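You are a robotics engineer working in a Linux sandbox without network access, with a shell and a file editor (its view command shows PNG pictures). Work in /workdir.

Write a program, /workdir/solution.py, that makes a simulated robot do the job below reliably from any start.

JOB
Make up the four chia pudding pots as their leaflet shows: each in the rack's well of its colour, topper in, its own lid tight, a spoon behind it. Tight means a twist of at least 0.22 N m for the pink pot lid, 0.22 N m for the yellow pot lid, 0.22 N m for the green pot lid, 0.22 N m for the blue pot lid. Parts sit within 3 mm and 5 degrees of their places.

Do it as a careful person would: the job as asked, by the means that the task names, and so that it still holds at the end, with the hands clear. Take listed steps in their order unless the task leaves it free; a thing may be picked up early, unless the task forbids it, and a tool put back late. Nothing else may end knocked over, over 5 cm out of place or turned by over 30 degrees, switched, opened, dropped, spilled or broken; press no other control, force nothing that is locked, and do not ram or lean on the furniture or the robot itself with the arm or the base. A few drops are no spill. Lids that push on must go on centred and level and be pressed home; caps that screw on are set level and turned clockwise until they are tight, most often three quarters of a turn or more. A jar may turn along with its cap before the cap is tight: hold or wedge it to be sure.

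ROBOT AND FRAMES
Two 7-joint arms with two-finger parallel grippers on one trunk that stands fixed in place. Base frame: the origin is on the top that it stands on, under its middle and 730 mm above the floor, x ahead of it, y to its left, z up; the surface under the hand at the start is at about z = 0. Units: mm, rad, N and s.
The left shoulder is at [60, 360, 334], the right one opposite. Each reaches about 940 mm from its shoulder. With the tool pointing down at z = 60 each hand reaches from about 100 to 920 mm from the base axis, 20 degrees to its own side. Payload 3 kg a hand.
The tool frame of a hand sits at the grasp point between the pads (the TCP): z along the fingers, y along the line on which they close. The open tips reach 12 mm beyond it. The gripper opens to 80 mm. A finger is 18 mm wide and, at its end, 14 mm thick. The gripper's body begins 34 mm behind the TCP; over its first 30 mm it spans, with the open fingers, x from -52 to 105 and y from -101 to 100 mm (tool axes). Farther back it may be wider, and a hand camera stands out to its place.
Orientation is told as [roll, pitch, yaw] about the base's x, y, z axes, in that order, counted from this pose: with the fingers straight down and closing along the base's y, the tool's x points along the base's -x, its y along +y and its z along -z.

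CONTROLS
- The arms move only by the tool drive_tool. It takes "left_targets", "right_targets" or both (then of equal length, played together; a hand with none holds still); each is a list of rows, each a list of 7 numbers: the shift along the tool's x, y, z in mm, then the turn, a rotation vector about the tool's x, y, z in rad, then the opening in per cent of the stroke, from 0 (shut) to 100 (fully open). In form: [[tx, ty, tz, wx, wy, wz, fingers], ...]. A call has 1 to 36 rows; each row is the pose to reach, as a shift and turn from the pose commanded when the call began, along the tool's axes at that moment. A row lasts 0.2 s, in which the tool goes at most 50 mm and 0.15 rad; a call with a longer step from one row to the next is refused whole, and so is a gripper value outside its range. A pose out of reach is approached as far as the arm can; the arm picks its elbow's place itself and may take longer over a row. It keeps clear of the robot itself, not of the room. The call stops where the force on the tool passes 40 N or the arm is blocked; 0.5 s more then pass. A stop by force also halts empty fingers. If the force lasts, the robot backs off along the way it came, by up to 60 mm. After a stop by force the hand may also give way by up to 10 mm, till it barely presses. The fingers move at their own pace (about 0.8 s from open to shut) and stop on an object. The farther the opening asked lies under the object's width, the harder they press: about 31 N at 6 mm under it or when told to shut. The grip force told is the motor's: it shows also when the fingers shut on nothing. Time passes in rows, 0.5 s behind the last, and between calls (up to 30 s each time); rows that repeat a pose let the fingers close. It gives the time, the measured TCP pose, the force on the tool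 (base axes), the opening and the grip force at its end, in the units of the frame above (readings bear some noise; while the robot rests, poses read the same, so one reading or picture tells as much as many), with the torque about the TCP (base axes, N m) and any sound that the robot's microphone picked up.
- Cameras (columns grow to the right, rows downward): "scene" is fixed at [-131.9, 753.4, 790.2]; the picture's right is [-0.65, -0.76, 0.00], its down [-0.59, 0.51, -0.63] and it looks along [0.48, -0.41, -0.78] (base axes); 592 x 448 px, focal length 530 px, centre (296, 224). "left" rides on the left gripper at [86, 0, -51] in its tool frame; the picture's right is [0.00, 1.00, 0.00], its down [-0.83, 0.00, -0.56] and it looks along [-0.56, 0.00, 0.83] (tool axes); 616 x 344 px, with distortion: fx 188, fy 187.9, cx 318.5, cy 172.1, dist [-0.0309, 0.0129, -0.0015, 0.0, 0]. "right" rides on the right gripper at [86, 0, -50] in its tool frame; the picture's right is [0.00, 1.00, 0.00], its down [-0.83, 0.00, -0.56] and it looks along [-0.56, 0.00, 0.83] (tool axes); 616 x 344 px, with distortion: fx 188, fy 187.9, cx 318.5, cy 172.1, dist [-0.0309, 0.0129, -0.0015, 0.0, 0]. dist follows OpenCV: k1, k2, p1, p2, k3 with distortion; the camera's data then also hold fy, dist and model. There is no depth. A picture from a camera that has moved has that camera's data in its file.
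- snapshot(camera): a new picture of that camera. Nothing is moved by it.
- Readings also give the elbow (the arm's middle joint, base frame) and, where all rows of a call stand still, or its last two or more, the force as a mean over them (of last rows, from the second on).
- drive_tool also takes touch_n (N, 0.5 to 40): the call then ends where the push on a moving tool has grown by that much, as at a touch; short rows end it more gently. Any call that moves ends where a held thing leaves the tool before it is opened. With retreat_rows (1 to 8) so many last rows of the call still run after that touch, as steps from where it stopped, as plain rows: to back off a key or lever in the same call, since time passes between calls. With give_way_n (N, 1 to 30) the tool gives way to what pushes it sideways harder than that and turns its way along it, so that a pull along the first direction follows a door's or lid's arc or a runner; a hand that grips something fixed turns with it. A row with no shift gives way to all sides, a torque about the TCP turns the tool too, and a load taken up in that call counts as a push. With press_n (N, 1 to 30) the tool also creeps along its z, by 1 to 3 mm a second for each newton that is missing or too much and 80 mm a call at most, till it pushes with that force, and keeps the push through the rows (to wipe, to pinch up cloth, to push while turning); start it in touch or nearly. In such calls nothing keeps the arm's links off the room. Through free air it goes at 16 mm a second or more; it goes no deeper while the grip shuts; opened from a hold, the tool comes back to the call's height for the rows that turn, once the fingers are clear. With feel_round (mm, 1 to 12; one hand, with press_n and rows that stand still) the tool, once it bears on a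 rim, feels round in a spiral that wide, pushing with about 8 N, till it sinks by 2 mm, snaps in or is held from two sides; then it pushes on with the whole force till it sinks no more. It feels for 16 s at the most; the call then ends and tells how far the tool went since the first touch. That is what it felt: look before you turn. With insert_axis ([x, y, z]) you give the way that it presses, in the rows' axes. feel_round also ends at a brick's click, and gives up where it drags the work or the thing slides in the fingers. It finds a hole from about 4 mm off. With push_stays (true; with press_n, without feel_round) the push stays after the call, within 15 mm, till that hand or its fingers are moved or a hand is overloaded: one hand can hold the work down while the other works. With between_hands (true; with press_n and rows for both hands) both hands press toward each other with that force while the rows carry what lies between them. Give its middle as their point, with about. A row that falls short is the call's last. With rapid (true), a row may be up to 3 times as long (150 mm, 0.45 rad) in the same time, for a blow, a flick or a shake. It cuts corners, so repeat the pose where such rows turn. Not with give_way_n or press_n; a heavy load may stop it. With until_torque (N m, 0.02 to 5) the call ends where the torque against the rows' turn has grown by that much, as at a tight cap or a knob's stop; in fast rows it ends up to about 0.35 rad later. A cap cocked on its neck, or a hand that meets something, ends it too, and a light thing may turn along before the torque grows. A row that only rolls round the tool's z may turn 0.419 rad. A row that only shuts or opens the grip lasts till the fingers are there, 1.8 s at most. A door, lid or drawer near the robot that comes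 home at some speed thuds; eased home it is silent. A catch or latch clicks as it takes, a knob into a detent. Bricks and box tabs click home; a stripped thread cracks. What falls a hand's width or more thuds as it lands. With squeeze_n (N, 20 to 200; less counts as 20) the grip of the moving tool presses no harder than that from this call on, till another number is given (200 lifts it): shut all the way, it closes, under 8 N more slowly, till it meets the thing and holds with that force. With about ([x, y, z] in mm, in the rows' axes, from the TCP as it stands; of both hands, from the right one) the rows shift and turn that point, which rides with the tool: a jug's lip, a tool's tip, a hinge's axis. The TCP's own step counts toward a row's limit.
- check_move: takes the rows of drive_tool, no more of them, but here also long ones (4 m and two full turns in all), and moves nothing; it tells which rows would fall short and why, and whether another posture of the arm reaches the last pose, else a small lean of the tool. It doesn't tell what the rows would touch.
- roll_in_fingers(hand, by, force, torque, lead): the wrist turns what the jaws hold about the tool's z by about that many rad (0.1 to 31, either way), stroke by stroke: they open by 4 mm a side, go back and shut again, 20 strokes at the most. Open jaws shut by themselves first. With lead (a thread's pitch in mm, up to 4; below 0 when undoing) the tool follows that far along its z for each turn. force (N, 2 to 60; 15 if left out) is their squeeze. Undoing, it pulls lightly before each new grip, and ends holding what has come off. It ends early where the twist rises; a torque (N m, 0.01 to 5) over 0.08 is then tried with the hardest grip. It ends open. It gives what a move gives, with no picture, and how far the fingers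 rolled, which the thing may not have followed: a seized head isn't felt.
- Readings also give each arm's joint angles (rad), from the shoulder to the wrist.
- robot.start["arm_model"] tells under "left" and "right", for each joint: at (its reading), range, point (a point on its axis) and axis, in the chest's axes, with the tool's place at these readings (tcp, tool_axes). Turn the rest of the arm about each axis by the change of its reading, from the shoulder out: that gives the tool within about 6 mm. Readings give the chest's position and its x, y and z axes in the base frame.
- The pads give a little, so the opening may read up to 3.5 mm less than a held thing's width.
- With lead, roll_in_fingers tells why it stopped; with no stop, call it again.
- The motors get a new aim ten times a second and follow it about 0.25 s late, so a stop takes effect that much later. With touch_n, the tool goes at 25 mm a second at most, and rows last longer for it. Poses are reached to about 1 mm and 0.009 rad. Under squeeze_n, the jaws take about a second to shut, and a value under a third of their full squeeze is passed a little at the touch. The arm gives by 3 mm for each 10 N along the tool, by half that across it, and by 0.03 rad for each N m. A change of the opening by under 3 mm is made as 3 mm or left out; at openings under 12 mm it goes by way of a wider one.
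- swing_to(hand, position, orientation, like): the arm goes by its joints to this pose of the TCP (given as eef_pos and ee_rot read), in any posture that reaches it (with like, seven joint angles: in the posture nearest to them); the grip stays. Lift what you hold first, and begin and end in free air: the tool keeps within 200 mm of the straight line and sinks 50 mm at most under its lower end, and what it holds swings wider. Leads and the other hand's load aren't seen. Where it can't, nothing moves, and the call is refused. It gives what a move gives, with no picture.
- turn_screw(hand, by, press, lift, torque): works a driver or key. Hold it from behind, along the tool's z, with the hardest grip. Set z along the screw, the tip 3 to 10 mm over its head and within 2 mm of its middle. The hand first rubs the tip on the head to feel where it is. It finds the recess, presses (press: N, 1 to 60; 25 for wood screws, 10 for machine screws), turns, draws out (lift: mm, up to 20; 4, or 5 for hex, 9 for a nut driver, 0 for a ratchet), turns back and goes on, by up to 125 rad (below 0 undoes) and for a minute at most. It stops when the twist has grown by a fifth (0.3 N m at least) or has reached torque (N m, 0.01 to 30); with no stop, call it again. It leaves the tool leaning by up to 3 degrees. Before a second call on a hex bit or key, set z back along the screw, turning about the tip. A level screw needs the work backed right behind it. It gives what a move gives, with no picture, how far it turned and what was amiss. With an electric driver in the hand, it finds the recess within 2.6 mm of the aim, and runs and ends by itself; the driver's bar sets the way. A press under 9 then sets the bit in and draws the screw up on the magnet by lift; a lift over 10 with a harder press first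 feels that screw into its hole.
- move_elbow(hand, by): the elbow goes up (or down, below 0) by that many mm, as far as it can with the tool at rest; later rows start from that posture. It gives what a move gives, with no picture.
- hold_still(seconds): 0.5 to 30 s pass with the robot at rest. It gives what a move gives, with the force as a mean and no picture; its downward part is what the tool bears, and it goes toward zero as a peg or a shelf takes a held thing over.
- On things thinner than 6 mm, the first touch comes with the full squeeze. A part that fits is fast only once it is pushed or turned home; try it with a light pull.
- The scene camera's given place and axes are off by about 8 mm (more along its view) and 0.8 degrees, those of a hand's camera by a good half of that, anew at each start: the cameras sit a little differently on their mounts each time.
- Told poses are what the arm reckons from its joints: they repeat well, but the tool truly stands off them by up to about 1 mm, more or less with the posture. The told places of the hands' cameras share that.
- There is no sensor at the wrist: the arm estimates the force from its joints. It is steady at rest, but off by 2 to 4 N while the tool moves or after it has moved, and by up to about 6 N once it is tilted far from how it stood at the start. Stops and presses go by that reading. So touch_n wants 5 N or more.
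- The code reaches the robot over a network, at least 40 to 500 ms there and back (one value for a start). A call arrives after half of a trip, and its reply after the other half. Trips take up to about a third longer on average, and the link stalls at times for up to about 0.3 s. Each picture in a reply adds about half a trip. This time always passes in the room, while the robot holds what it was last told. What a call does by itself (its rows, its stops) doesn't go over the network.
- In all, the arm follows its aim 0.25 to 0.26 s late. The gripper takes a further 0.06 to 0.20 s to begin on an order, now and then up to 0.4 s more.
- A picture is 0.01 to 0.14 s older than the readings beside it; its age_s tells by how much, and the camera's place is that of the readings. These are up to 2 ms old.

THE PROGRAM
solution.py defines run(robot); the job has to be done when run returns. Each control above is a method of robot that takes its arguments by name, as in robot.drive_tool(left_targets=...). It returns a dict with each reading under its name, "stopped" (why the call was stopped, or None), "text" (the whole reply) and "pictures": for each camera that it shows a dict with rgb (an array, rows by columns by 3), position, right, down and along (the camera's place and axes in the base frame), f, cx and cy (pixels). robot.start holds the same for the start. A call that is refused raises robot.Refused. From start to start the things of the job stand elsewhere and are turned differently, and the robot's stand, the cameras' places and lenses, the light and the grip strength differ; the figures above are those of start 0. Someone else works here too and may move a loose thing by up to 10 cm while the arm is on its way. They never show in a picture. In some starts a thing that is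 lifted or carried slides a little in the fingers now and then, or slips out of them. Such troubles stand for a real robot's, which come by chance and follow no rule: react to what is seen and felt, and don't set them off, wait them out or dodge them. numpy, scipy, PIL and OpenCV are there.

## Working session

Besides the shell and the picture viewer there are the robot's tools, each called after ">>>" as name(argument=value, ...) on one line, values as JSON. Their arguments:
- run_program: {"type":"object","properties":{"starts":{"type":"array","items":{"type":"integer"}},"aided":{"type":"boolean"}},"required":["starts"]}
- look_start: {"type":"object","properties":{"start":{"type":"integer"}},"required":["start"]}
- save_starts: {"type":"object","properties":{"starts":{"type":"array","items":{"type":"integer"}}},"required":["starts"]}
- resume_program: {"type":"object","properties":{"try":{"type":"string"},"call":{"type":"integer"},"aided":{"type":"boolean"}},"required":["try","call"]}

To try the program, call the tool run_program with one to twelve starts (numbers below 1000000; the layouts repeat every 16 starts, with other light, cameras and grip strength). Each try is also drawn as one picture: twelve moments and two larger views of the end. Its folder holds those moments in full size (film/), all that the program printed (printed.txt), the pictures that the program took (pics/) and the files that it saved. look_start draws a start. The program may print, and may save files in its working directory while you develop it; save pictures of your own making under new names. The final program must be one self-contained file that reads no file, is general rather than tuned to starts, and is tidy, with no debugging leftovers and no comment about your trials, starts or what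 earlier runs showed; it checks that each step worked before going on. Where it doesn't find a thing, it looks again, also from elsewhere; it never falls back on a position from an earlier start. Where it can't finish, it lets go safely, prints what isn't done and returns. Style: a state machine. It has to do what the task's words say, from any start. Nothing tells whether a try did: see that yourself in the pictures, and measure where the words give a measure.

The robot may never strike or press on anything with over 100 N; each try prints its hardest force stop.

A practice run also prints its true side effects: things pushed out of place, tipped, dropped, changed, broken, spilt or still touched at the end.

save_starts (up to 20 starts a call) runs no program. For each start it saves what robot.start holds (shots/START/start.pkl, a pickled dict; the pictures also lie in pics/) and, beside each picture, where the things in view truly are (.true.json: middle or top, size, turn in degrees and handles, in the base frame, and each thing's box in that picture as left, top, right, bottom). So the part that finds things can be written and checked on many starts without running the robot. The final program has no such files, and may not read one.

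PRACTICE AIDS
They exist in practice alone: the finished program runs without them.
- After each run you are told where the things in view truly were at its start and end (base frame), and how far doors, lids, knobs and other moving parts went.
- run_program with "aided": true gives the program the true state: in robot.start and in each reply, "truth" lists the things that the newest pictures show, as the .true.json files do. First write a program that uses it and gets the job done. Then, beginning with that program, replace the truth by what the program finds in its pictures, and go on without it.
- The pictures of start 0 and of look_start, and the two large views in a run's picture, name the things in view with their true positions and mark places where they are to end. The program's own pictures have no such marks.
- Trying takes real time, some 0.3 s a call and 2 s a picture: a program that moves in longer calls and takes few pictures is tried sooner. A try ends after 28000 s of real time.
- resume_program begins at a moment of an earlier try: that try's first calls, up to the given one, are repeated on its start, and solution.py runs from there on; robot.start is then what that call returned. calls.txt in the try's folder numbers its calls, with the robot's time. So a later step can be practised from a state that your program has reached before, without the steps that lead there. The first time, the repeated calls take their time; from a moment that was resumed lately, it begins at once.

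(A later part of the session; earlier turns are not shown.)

View /workdir/v/a.png

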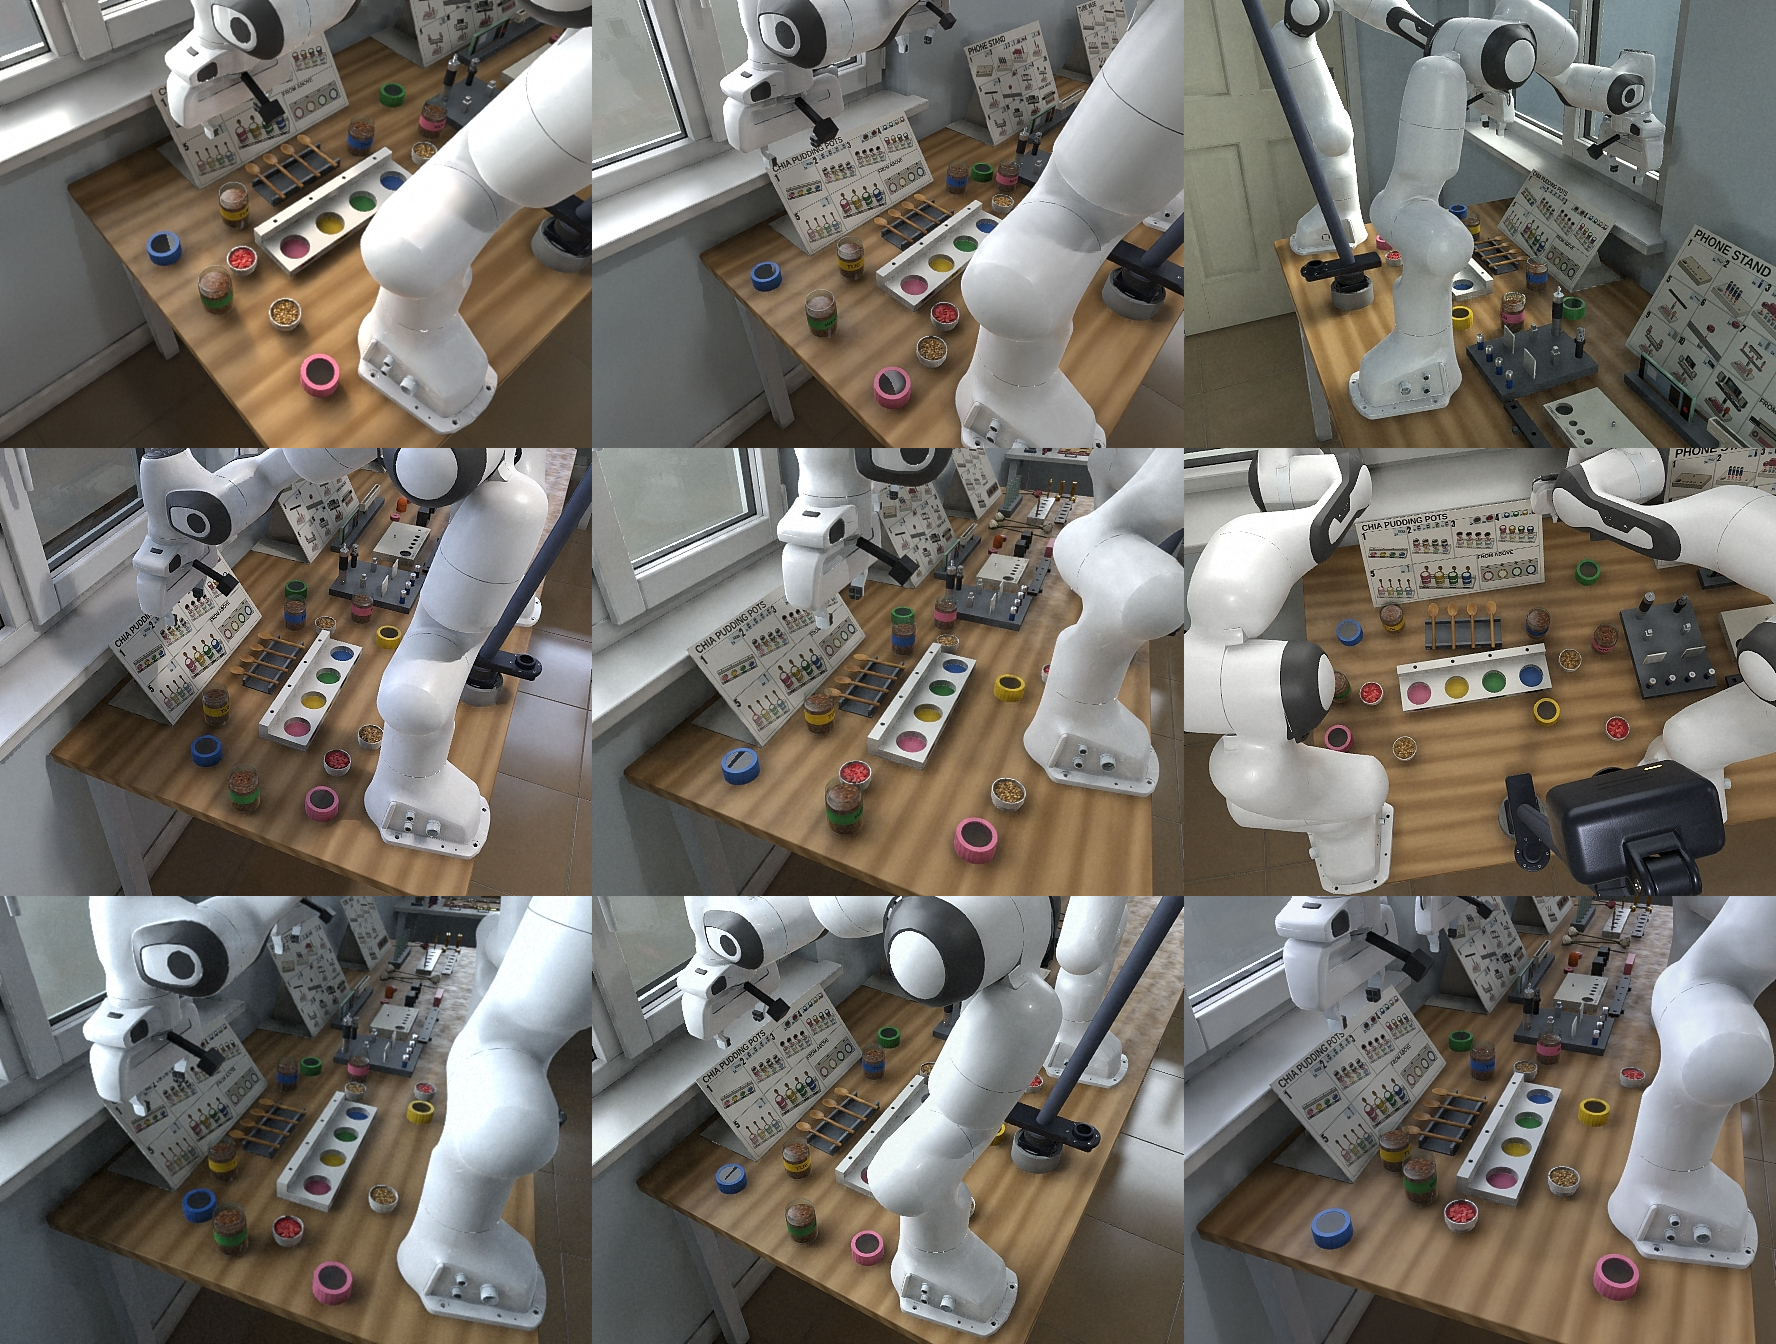

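View /workdir/v/b.png

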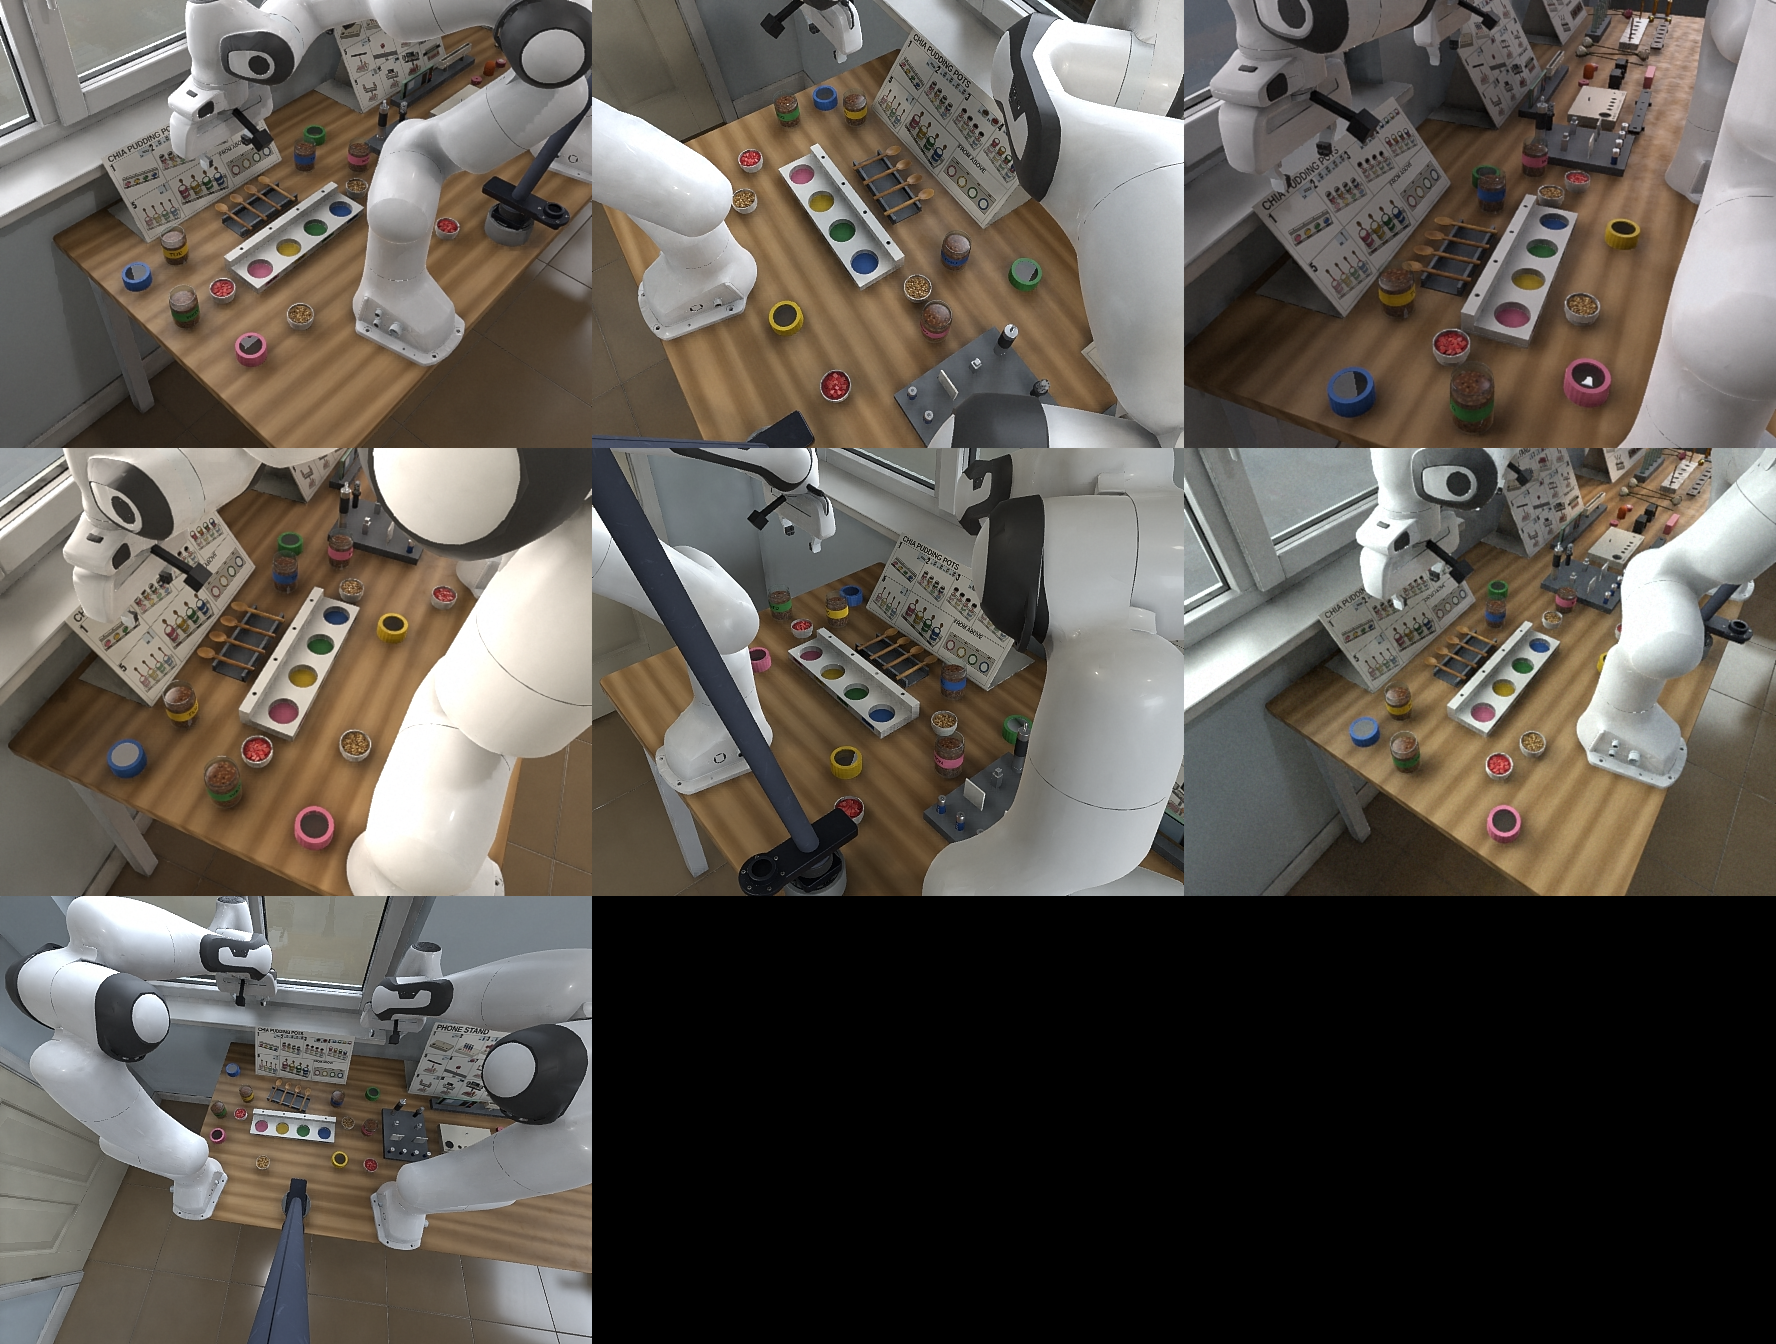

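>>> look_start(start=5)

```text
clock: 0.0
left_eef_pos: [586.3, 300.4, 325.6]
left_ee_rot: [0.0, 0.002, -0.002]
left_ft_force: [0.0, 0.0, 0.0]
left_moment: [0.0, 0.0, 0.0]
left_grip_width: 80.0
left_grip_force: 0.1
left_joint angles: [0.068, -0.045, 0.044, 2.14, 0.003, 1.047, 0.11]
left_elbow: [127.9, 352.0, 653.1]
right_eef_pos: [509.8, -193.7, 337.1]
right_ee_rot: [0.0, 0.0, 0.0]
right_ft_force: [0.0, 0.0, 0.0]
right_moment: [0.0, 0.0, 0.0]
right_grip_width: 80.0
right_grip_force: 0.1
right_joint angles: [0.246, -0.206, 0.103, 2.288, 0.024, 1.059, 0.335]
right_elbow: [73.0, -348.1, 660.0]
chest position: [0.1, -0.0, 334.1]
chest axes: [[1.0, 0.0, 0.0], [0.0, 1.0, 0.0], [0.0, 0.0, 1.0]]
pictures: runs/002_start5/pics/000_scene.png, runs/002_start5/pics/000_right.png, runs/002_start5/pics/000_left.png
```

View /workdir/runs/002_start5/pics/000_scene.png

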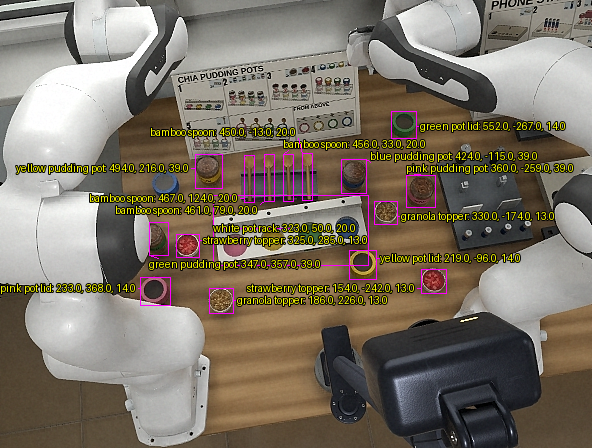

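```bash
cd /workdir; mkdir -p dev; cat > dev/base.py <<'E'
import math, time, pickle
import numpy as np, cv2
from scipy.spatial.transform import Rotation as Rot
R0=np.diag([-1.,1.,-1.])
def rpy2R(r): return Rot.from_euler('xyz',r).as_matrix()@R0
def R2rpy(R): return Rot.from_matrix(R@R0).as_euler('xyz')
def Rz(a): return Rot.from_rotvec([0,0,a]).as_matrix()
def Ry(a): return Rot.from_rotvec([0,a,0]).as_matrix()
def Rx(a): return Rot.from_rotvec([a,0,0]).as_matrix()
class B:
    def __init__(s,robot):
        s.r=robot; s.last=robot.start; s.g={'left':100,'right':100}; s.pics=[]
    def pose(s,h): return np.array(s.last[h+'_eef_pos'],float), rpy2R(s.last[h+'_ee_rot'])
    def upd(s,res):
        if 'left_eef_pos' in res: s.last=res
        return res
    def rows(s,h,p,R,g=None,step=40,rs=0.14,n=None,hold=0):
        p0,Rr=s.pose(h)
        if g is not None: s.g[h]=g
        if R is None: R=Rr
        d=Rr.T@(np.array(p,float)-p0); w=Rot.from_matrix(Rr.T@R).as_rotvec()
        n=n or max(1,math.ceil(np.linalg.norm(d)/step),math.ceil(np.linalg.norm(w)/rs))
        rows=[list(d*k/n)+list(w*k/n)+[s.g[h]] for k in range(1,n+1)]
        return [[float(x) for x in r] for r in rows+[rows[-1]]*hold]
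    def move(s,h,p,R=None,g=None,step=40,rs=0.14,n=None,hold=0,**kw):
        res=s.upd(s.r.drive_tool(**{h+'_targets':s.rows(h,p,R,g,step,rs,n,hold)},**kw))
        s.say(h,res,p); return res
    def say(s,h,res,p=None):
        print(h,'t',res['clock'],'to',None if p is None else np.round(p,1),'at',res[h+'_eef_pos'],res[h+'_ee_rot'],'F',res[h+'_ft_force'],'M',res[h+'_moment'],'w',res[h+'_grip_width'],res[h+'_grip_force'],'stop',res['stopped'],'q',res[h+'_joint angles'], list(res.get('pictures',{}).keys()))
    def snap(s,c):
        res=s.r.snapshot(camera=c); return res['pictures'][c]
E
cat dev/base.py - > solution.py <<'E'
def run(robot):
    b=B(robot)
    h='left'
    R=Ry(-math.radians(25))@R0
    al=R@np.array([-.56,0,.83]); cam=R@np.array([86,0,-51.])
    print(al)
    b.move(h,[450,250,250],R)
    print(b.last['text'])
    r=robot.snapshot(camera='left'); print(r['text'], r.keys(), r['pictures']['left'].keys())
    for (x,z) in [(640,140),(590,55)]:
        for y in [390,250,110]:
            p=np.array([x,y,z])-al*150-cam
            b.move(h,p,R)
            b.snap(h)
    b.move(h,[450,250,250],R0)
    print(robot.check_move(left_targets=[[0,0,100,0,0,0,100],[-900,0,100,0,0,0,100]]))
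E
```

```text
(no output)
```

>>> run_program(starts=[0], aided=true)

```text
start 0: the program ran to its end; ended at 19 s after 16 calls; force stops 0; side effects: none; picture: runs/003_start0/film.png
truly, at the start (base frame, mm): white pot rack middle [323.0, 250.0, 20.0], turned -90.0 degrees; pink pudding pot middle [370.0, -64.0, 39.0], turned -104.0 degrees; bamboo spoon middle [471.0, 319.0, 20.0], turned 90.0 degrees; yellow pudding pot middle [442.0, 415.0, 39.0], turned -78.0 degrees; granola topper middle [213.0, 480.0, 13.0], turned -117.0 degrees; bamboo spoon middle [471.0, 273.0, 20.0], turned 90.0 degrees; green pudding pot middle [310.0, 547.0, 39.0], turned 106.0 degrees; strawberry topper middle [345.0, 470.0, 13.0], turned -93.0 degrees; bamboo spoon middle [471.0, 227.0, 20.0], turned 90.0 degrees; blue pudding pot middle [429.0, 97.0, 39.0], turned -107.0 degrees; granola topper middle [323.0, 11.0, 13.0], turned -89.0 degrees; bamboo spoon middle [471.0, 181.0, 20.0], turned 90.0 degrees; pink pot lid middle [100.0, 504.0, 14.0], turned -139.0 degrees; green pot lid middle [506.0, -87.0, 14.0], turned 72.0 degrees; blue pot lid middle [460.0, 560.0, 14.0], turned -71.0 degrees; grey spoon comb middle [455.0, 250.0, 10.0], turned -90.0 degrees
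truly, at the end (base frame, mm): white pot rack middle [323.0, 250.0, 20.0], turned -90.0 degrees; pink pudding pot middle [370.0, -64.0, 39.0], turned -104.0 degrees; bamboo spoon middle [471.0, 319.0, 20.0], turned 90.0 degrees; yellow pudding pot middle [442.0, 415.0, 39.0], turned -78.0 degrees; granola topper middle [213.0, 480.0, 13.0], turned -117.0 degrees; bamboo spoon middle [471.0, 273.0, 20.0], turned 90.0 degrees; green pudding pot middle [310.0, 547.0, 39.0], turned 106.0 degrees; strawberry topper middle [345.0, 470.0, 13.0], turned -93.0 degrees; bamboo spoon middle [471.0, 227.0, 20.0], turned 90.0 degrees; blue pudding pot middle [429.0, 97.0, 39.0], turned -107.0 degrees; granola topper middle [323.0, 11.0, 13.0], turned -89.0 degrees; bamboo spoon middle [471.0, 181.0, 20.0], turned 90.0 degrees; pink pot lid middle [100.0, 504.0, 14.0], turned -139.0 degrees; green pot lid middle [506.0, -87.0, 14.0], turned 72.0 degrees; blue pot lid middle [460.0, 560.0, 14.0], turned -71.0 degrees; grey spoon comb middle [455.0, 250.0, 10.0], turned -90.0 degrees
91.0 mm and 0.0 rad; no clear posture reaches the last pose from here)', 'left hand would fall short': 'row 2 (row 2: the arm is stretched; short by 491.0 mm and 0.0 rad; no clear posture reaches the last pose from here)', 'truth': [{'name': 'white pot rack', 'centre': [323.0, 250.0, 20.0], 'size': [340.0, 102.0, 40.0], 'yaw': -90.0, 'tilt': 0, 'foot_top_z': [0.0, 40.0]}, {'name': 'pink pudding pot', 'centre': [370.0, -64.0, 39.0], 'size': [54.0, 54.0, 78.0], 'yaw': -104.0, 'tilt': 0, 'foot_top_z': [0.0, 78.0]}, {'name': 'bamboo spoon', 'centre': [471.0, 319.0, 20.0], 'size': [23.0, 7.0, 119.0], 'yaw': 90.0, 'tilt': 90, 'foot_top_z': [16.0, 23.0]}, {'name': 'yellow pudding pot', 'centre': [442.0, 415.0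, 39.0], 'size': [54.0, 54.0, 78.0], 'yaw': -78.0, 'tilt': 0, 'foot_top_z': [0.0, 78.0]}, {'name': 'granola topper', 'centre': [213.0, 480.0, 13.0], 'size': [52.0, 52.0, 26.0], 'yaw': -117.0, 'tilt': 0, 'foot_top_z': [0.0, 26.0]}, {'name': 'bamboo spoon', 'centre': [471.0, 273.0, 20.0], 'size': [23.0, 7.0, 119.0], 'yaw': 90.0, 'tilt': 90, 'foot_top_z': [16.0, 23.0]}, {'name': 'green pudding pot', 'centre': [310.0, 547.0, 39.0], 'size': [54.0, 54.0, 78.0], 'yaw': 106.0, 'tilt': 0, 'foot_top_z': [0.0, 78.0]}, {'name': 'strawberry topper', 'centre': [345.0, 470.0, 13.0], 'size': [52.0, 52.0, 26.0], 'yaw': -93.0, 'tilt': 0, 'foot_top_z': [0.0, 26.0]}, {'name': 'bamboo spoon', 'centre': [471.0, 227.0, 20.0], 'size': [23.0, 7.0, 119.0], 'yaw': 90.0, 'tilt': 90, 'foot_top_z': [16.0, 23.0]}, {'name': 'blue pudding pot', 'centre': [429.0, 97.0, 39.0], 'size': [54.0, 54.0, 78.0], 'yaw': -107.0, 'tilt': 0, 'foot_top_z': [0.0, 78.0]}, {'name': 'granola topper', 'centre': [323.0, 11.0, 13.0], 'size': [52.0, 52.0, 26.0], 'yaw': -89.0, 'tilt': 0, 'foot_top_z': [0.0, 26.0]}, {'name': 'bamboo spoon', 'centre': [471.0, 181.0, 20.0], 'size': [23.0, 7.0, 119.0], 'yaw': 90.0, 'tilt': 90, 'foot_top_z': [16.0, 23.0]}, {'name': 'pink pot lid', 'centre': [100.0, 504.0, 14.0], 'size': [59.0, 59.0, 28.0], 'yaw': -139.0, 'tilt': 0, 'foot_top_z': [0.0, 28.0]}, {'name': 'green pot lid', 'centre': [506.0, -87.0, 14.0], 'size': [59.0, 59.0, 28.0], 'yaw': 72.0, 'tilt': 0, 'foot_top_z': [0.0, 28.0]}, {'name': 'blue pot lid', 'centre': [460.0, 560.0, 14.0], 'size': [59.0, 59.0, 28.0], 'yaw': -71.0, 'tilt': 0, 'foot_top_z': [0.0, 28.0]}, {'name': 'grey spoon comb', 'centre': [455.0, 250.0, 10.0], 'size': [180.0, 72.0, 20.0], 'yaw': -90.0, 'tilt': 0, 'foot_top_z': [0.0, 20.0]}], 'pictures': {}}
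```

```bash
cd /workdir; ls runs/003_start0 runs/003_start0/*/; cut -c1-600 runs/003_start0/printed.txt; cat runs/003_start0/calls.txt | cut -c1-200; python3 - <<'E'
import cv2,glob,numpy as np
fs=sorted(glob.glob('runs/003_start0/pics/*left.png'))
print(fs)
E
```

```text
runs/003_start0:
calls.txt
film
film.png
pics
printed.txt
solution.py

runs/003_start0/film/:
00_0s.png
01_0s.png
02_7s.png
03_7s.png
04_7s.png
05_12s.png
06_12s.png
07_19s.png
08_19s.png
09_19s.png
10_19s.png
11_19s.png

runs/003_start0/pics/:
000_left.json
000_left.png
000_right.json
000_right.png
000_scene.json
000_scene.png
002_left.json
002_left.png
004_left.json
004_left.png
007_left.json
007_left.png
009_left.json
009_left.png
011_left.json
011_left.png
014_left.json
014_left.png
016_left.json
016_left.png
[ 0.85830552  0.         -0.51556924]
left t 1.6 to [450 250 250] at [450.5, 250.4, 249.8] [0.005, -0.435, -0.002] F [-1.6, 0.4, -1.6] M [-0.17, 0.0, -0.01] w 79.9 0.1 stop None q [-0.037, -0.468, 0.393, 2.916, 0.091, 0.253, 0.269] []
clock: 1.6
left_eef_pos: [450.5, 250.4, 249.8]
left_ee_rot: [0.005, -0.435, -0.002]
left_ft_force: [-1.6, 0.4, -1.6]
left_moment: [-0.17, 0.0, -0.01]
left_grip_width: 79.9
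left_grip_force: 0.1
left_joint angles: [-0.037, -0.468, 0.393, 2.916, 0.091, 0.253, 0.269]
left_elbow: [-13.0, 325.9, 650.1]
right_eef_pos: [535.7, 31.5, 347.6]
right_ee_rot: [0.0, 0.0, 0.0]
right_ft_force: [-0.1, 0.0, 0.1]
right_moment: [0.01, 0.0, 0.01]
right_grip_width: 79.9
right_grip_force: 0.0
right_joint angles: [0.613, 0.197, 0.082, 1.775, -0.017, 1.173, 0.7]
right_elbow: [172.8, -273.0, 628.1]
left joints allow a turn about the tool's z of: [4.712, -2.618]
chest position: [0.1, -0.0, 334.1]
chest axes: [[1.0, 0.0, 0.0], [0.0, 1.0, 0.0], [0.0, 0.0, 1.0]]
taken dict_keys(['stopped', 'text', 'taken', 'truth', 'pictures']) dict_keys(['position', 'right', 'down', 'along', 'f', 'cx', 'cy', 'fy', 'dist', 'model', 'age_s', 'rgb'])
left t 4.3 to [610.8 390.  207.5] at [610.7, 390.1, 207.2] [-0.002, -0.433, -0.003] F [-0.8, -1.5, -2.8] M [-0.23, -0.21, 0.21] w 79.9 0.1 stop None q [-0.227, 0.096, 0.178, 2.489, 0.073, 0.126, -0.129] []
left t 6.6 to [610.8 250.  207.5] at [610.8, 249.6, 208.2] [0.002, -0.44, 0.005] F [-0.2, 1.4, -2.1] M [-0.3, -0.18, 0.01] w 79.9 0.1 stop None q [0.115, 0.119, 0.042, 2.433, -0.454, 0.173, 0.593] []
left t 8.7 to [610.8 110.  207.5] at [610.6, 178.0, 208.1] [0.0, -0.44, 0.004] F [-1.4, 2.0, -1.5] M [-0.43, -0.2, -0.16] w 79.9 0.0 stop None q [0.239, 0.162, 0.044, 2.353, -0.569, 0.239, 0.813] []
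left t 11.6 to [560.8 390.  122.5] at [560.9, 389.6, 121.5] [-0.007, -0.438, 0.0] F [-0.3, -0.5, -2.6] M [-0.03, -0.14, 0.17] w 79.9 0.0 stop None q [-0.154, 0.255, -0.058, 2.588, -0.696, -0.169, 0.506] []
left t 13.9 to [560.8 250.  122.5] at [561.0, 250.2, 122.1] [0.004, -0.435, -0.002] F [-1.3, 0.5, -2.5] M [-0.21, -0.14, 0.05] w 79.9 0.0 stop None q [0.702, 0.288, -0.531, 2.581, -0.398, -0.126, 0.627] []
left t 16.2 to [560.8 110.  122.5] at [560.6, 110.0, 122.7] [0.007, -0.435, -0.002] F [-1.2, 0.9, -3.1] M [-0.2, -0.11, 0.02] w 79.9 0.1 stop None q [1.045, 0.386, -0.588, 2.412, -0.351, 0.03, 0.881] []
left t 18.8 to [450 250 250] at [449.9, 250.9, 249.4] [-0.009, -0.003, -0.005] F [0.9, -0.3, -1.1] M [-0.05, 0.32, 0.09] w 79.9 0.0 stop None q [0.752, -0.356, -0.492, 2.641, -0.216, 0.822, 0.428] []
{'stopped': None, 'text': 'left hand would fall short: row 2 (row 2: the arm is stretched; short by 491.0 mm and 0.0 rad; no clear posture reaches the last pose from here)', 'left hand would fall short': 'row 2 (row 2: the arm is stretched; short by 491.0 mm and 0.0 rad; no clear posture reaches the last pose from here)', 'truth': [{'name': 'white pot rack', 'centre': [323.0, 250.0, 20.0], 'size': [340.0, 102.0, 40.0], 'yaw': -90.0, 'tilt': 0, 'foot_top_z': [0.0, 40.0]}, {'name': 'pink pudding pot', 'centre': [370.0, -64.0, 39.0], 'size': [54.0, 54.0, 78.0], 'yaw': -104.0, 'tilt': 0, 'foot_top
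1 1.6 s drive_tool
2 2.0 s snapshot
3 4.3 s drive_tool
4 4.7 s snapshot
5 6.6 s drive_tool
6 7.0 s snapshot
7 8.7 s drive_tool
8 9.1 s snapshot
9 11.6 s drive_tool
10 12.0 s snapshot
11 13.9 s drive_tool
12 14.3 s snapshot
13 16.2 s drive_tool
14 16.6 s snapshot
15 18.8 s drive_tool
16 19.2 s check_move
['runs/003_start0/pics/000_left.png', 'runs/003_start0/pics/002_left.png', 'runs/003_start0/pics/004_left.png', 'runs/003_start0/pics/007_left.png', 'runs/003_start0/pics/009_left.png', 'runs/003_start0/pics/011_left.png', 'runs/003_start0/pics/014_left.png', 'runs/003_start0/pics/016_left.png']
```

View /workdir/runs/003_start0/film.png

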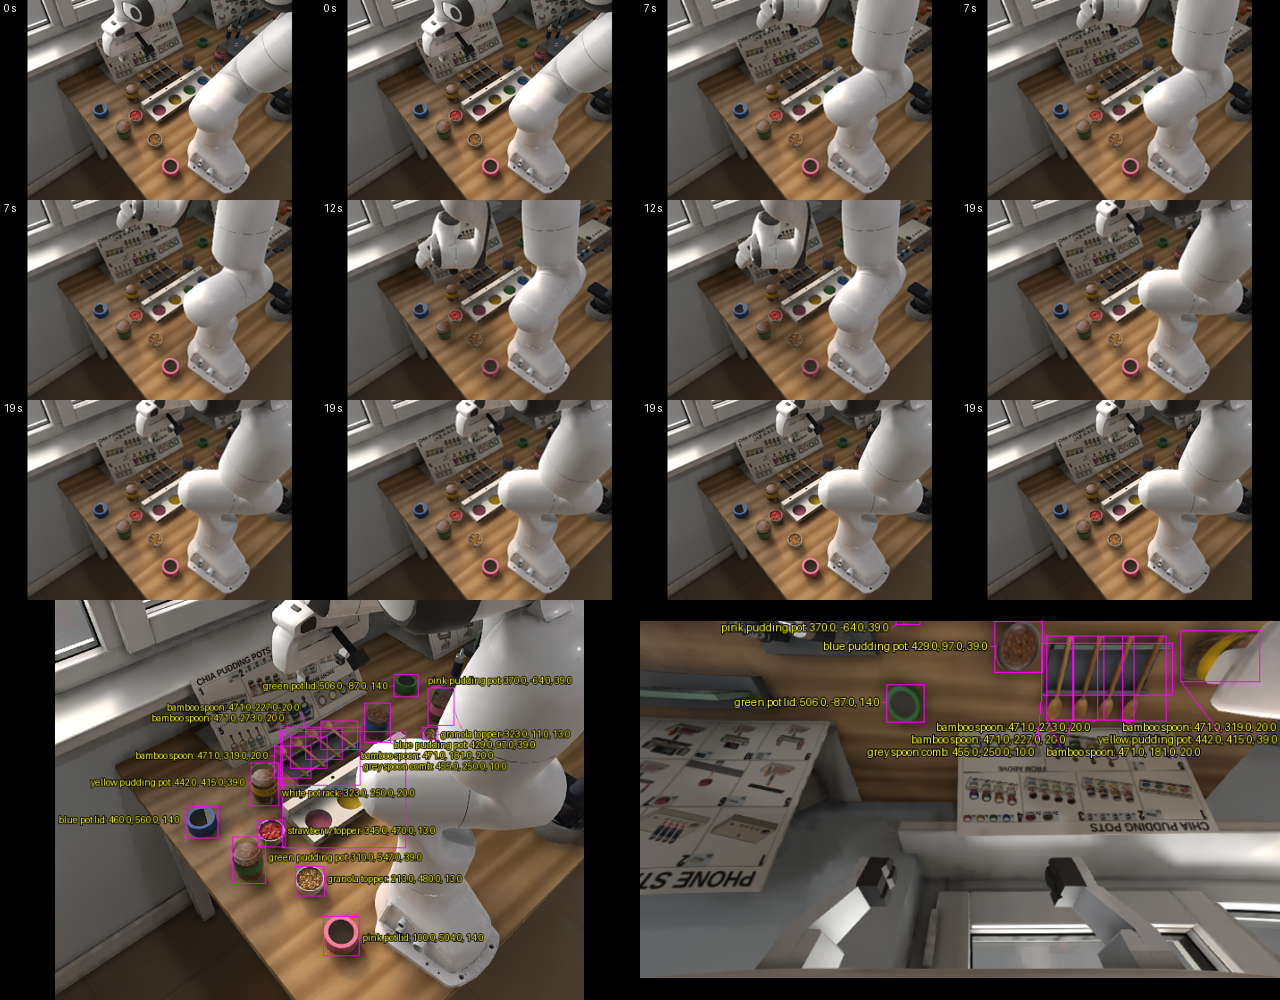

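```bash
cd /workdir; python3 - <<'E'
import cv2,glob,numpy as np
fs=sorted(glob.glob('runs/003_start0/pics/*left.png'))[2:]
ims=[cv2.resize(cv2.imread(f)[::-1,::-1][60:,60:560],None,fx=2,fy=2,interpolation=cv2.INTER_CUBIC) for f in fs]
cv2.imwrite('v/a.png',np.vstack([np.hstack([ims[0],ims[2]]),np.hstack([ims[3],ims[4]]),np.hstack([ims[1],ims[5]])]))
E
```

```text
(no output)
```

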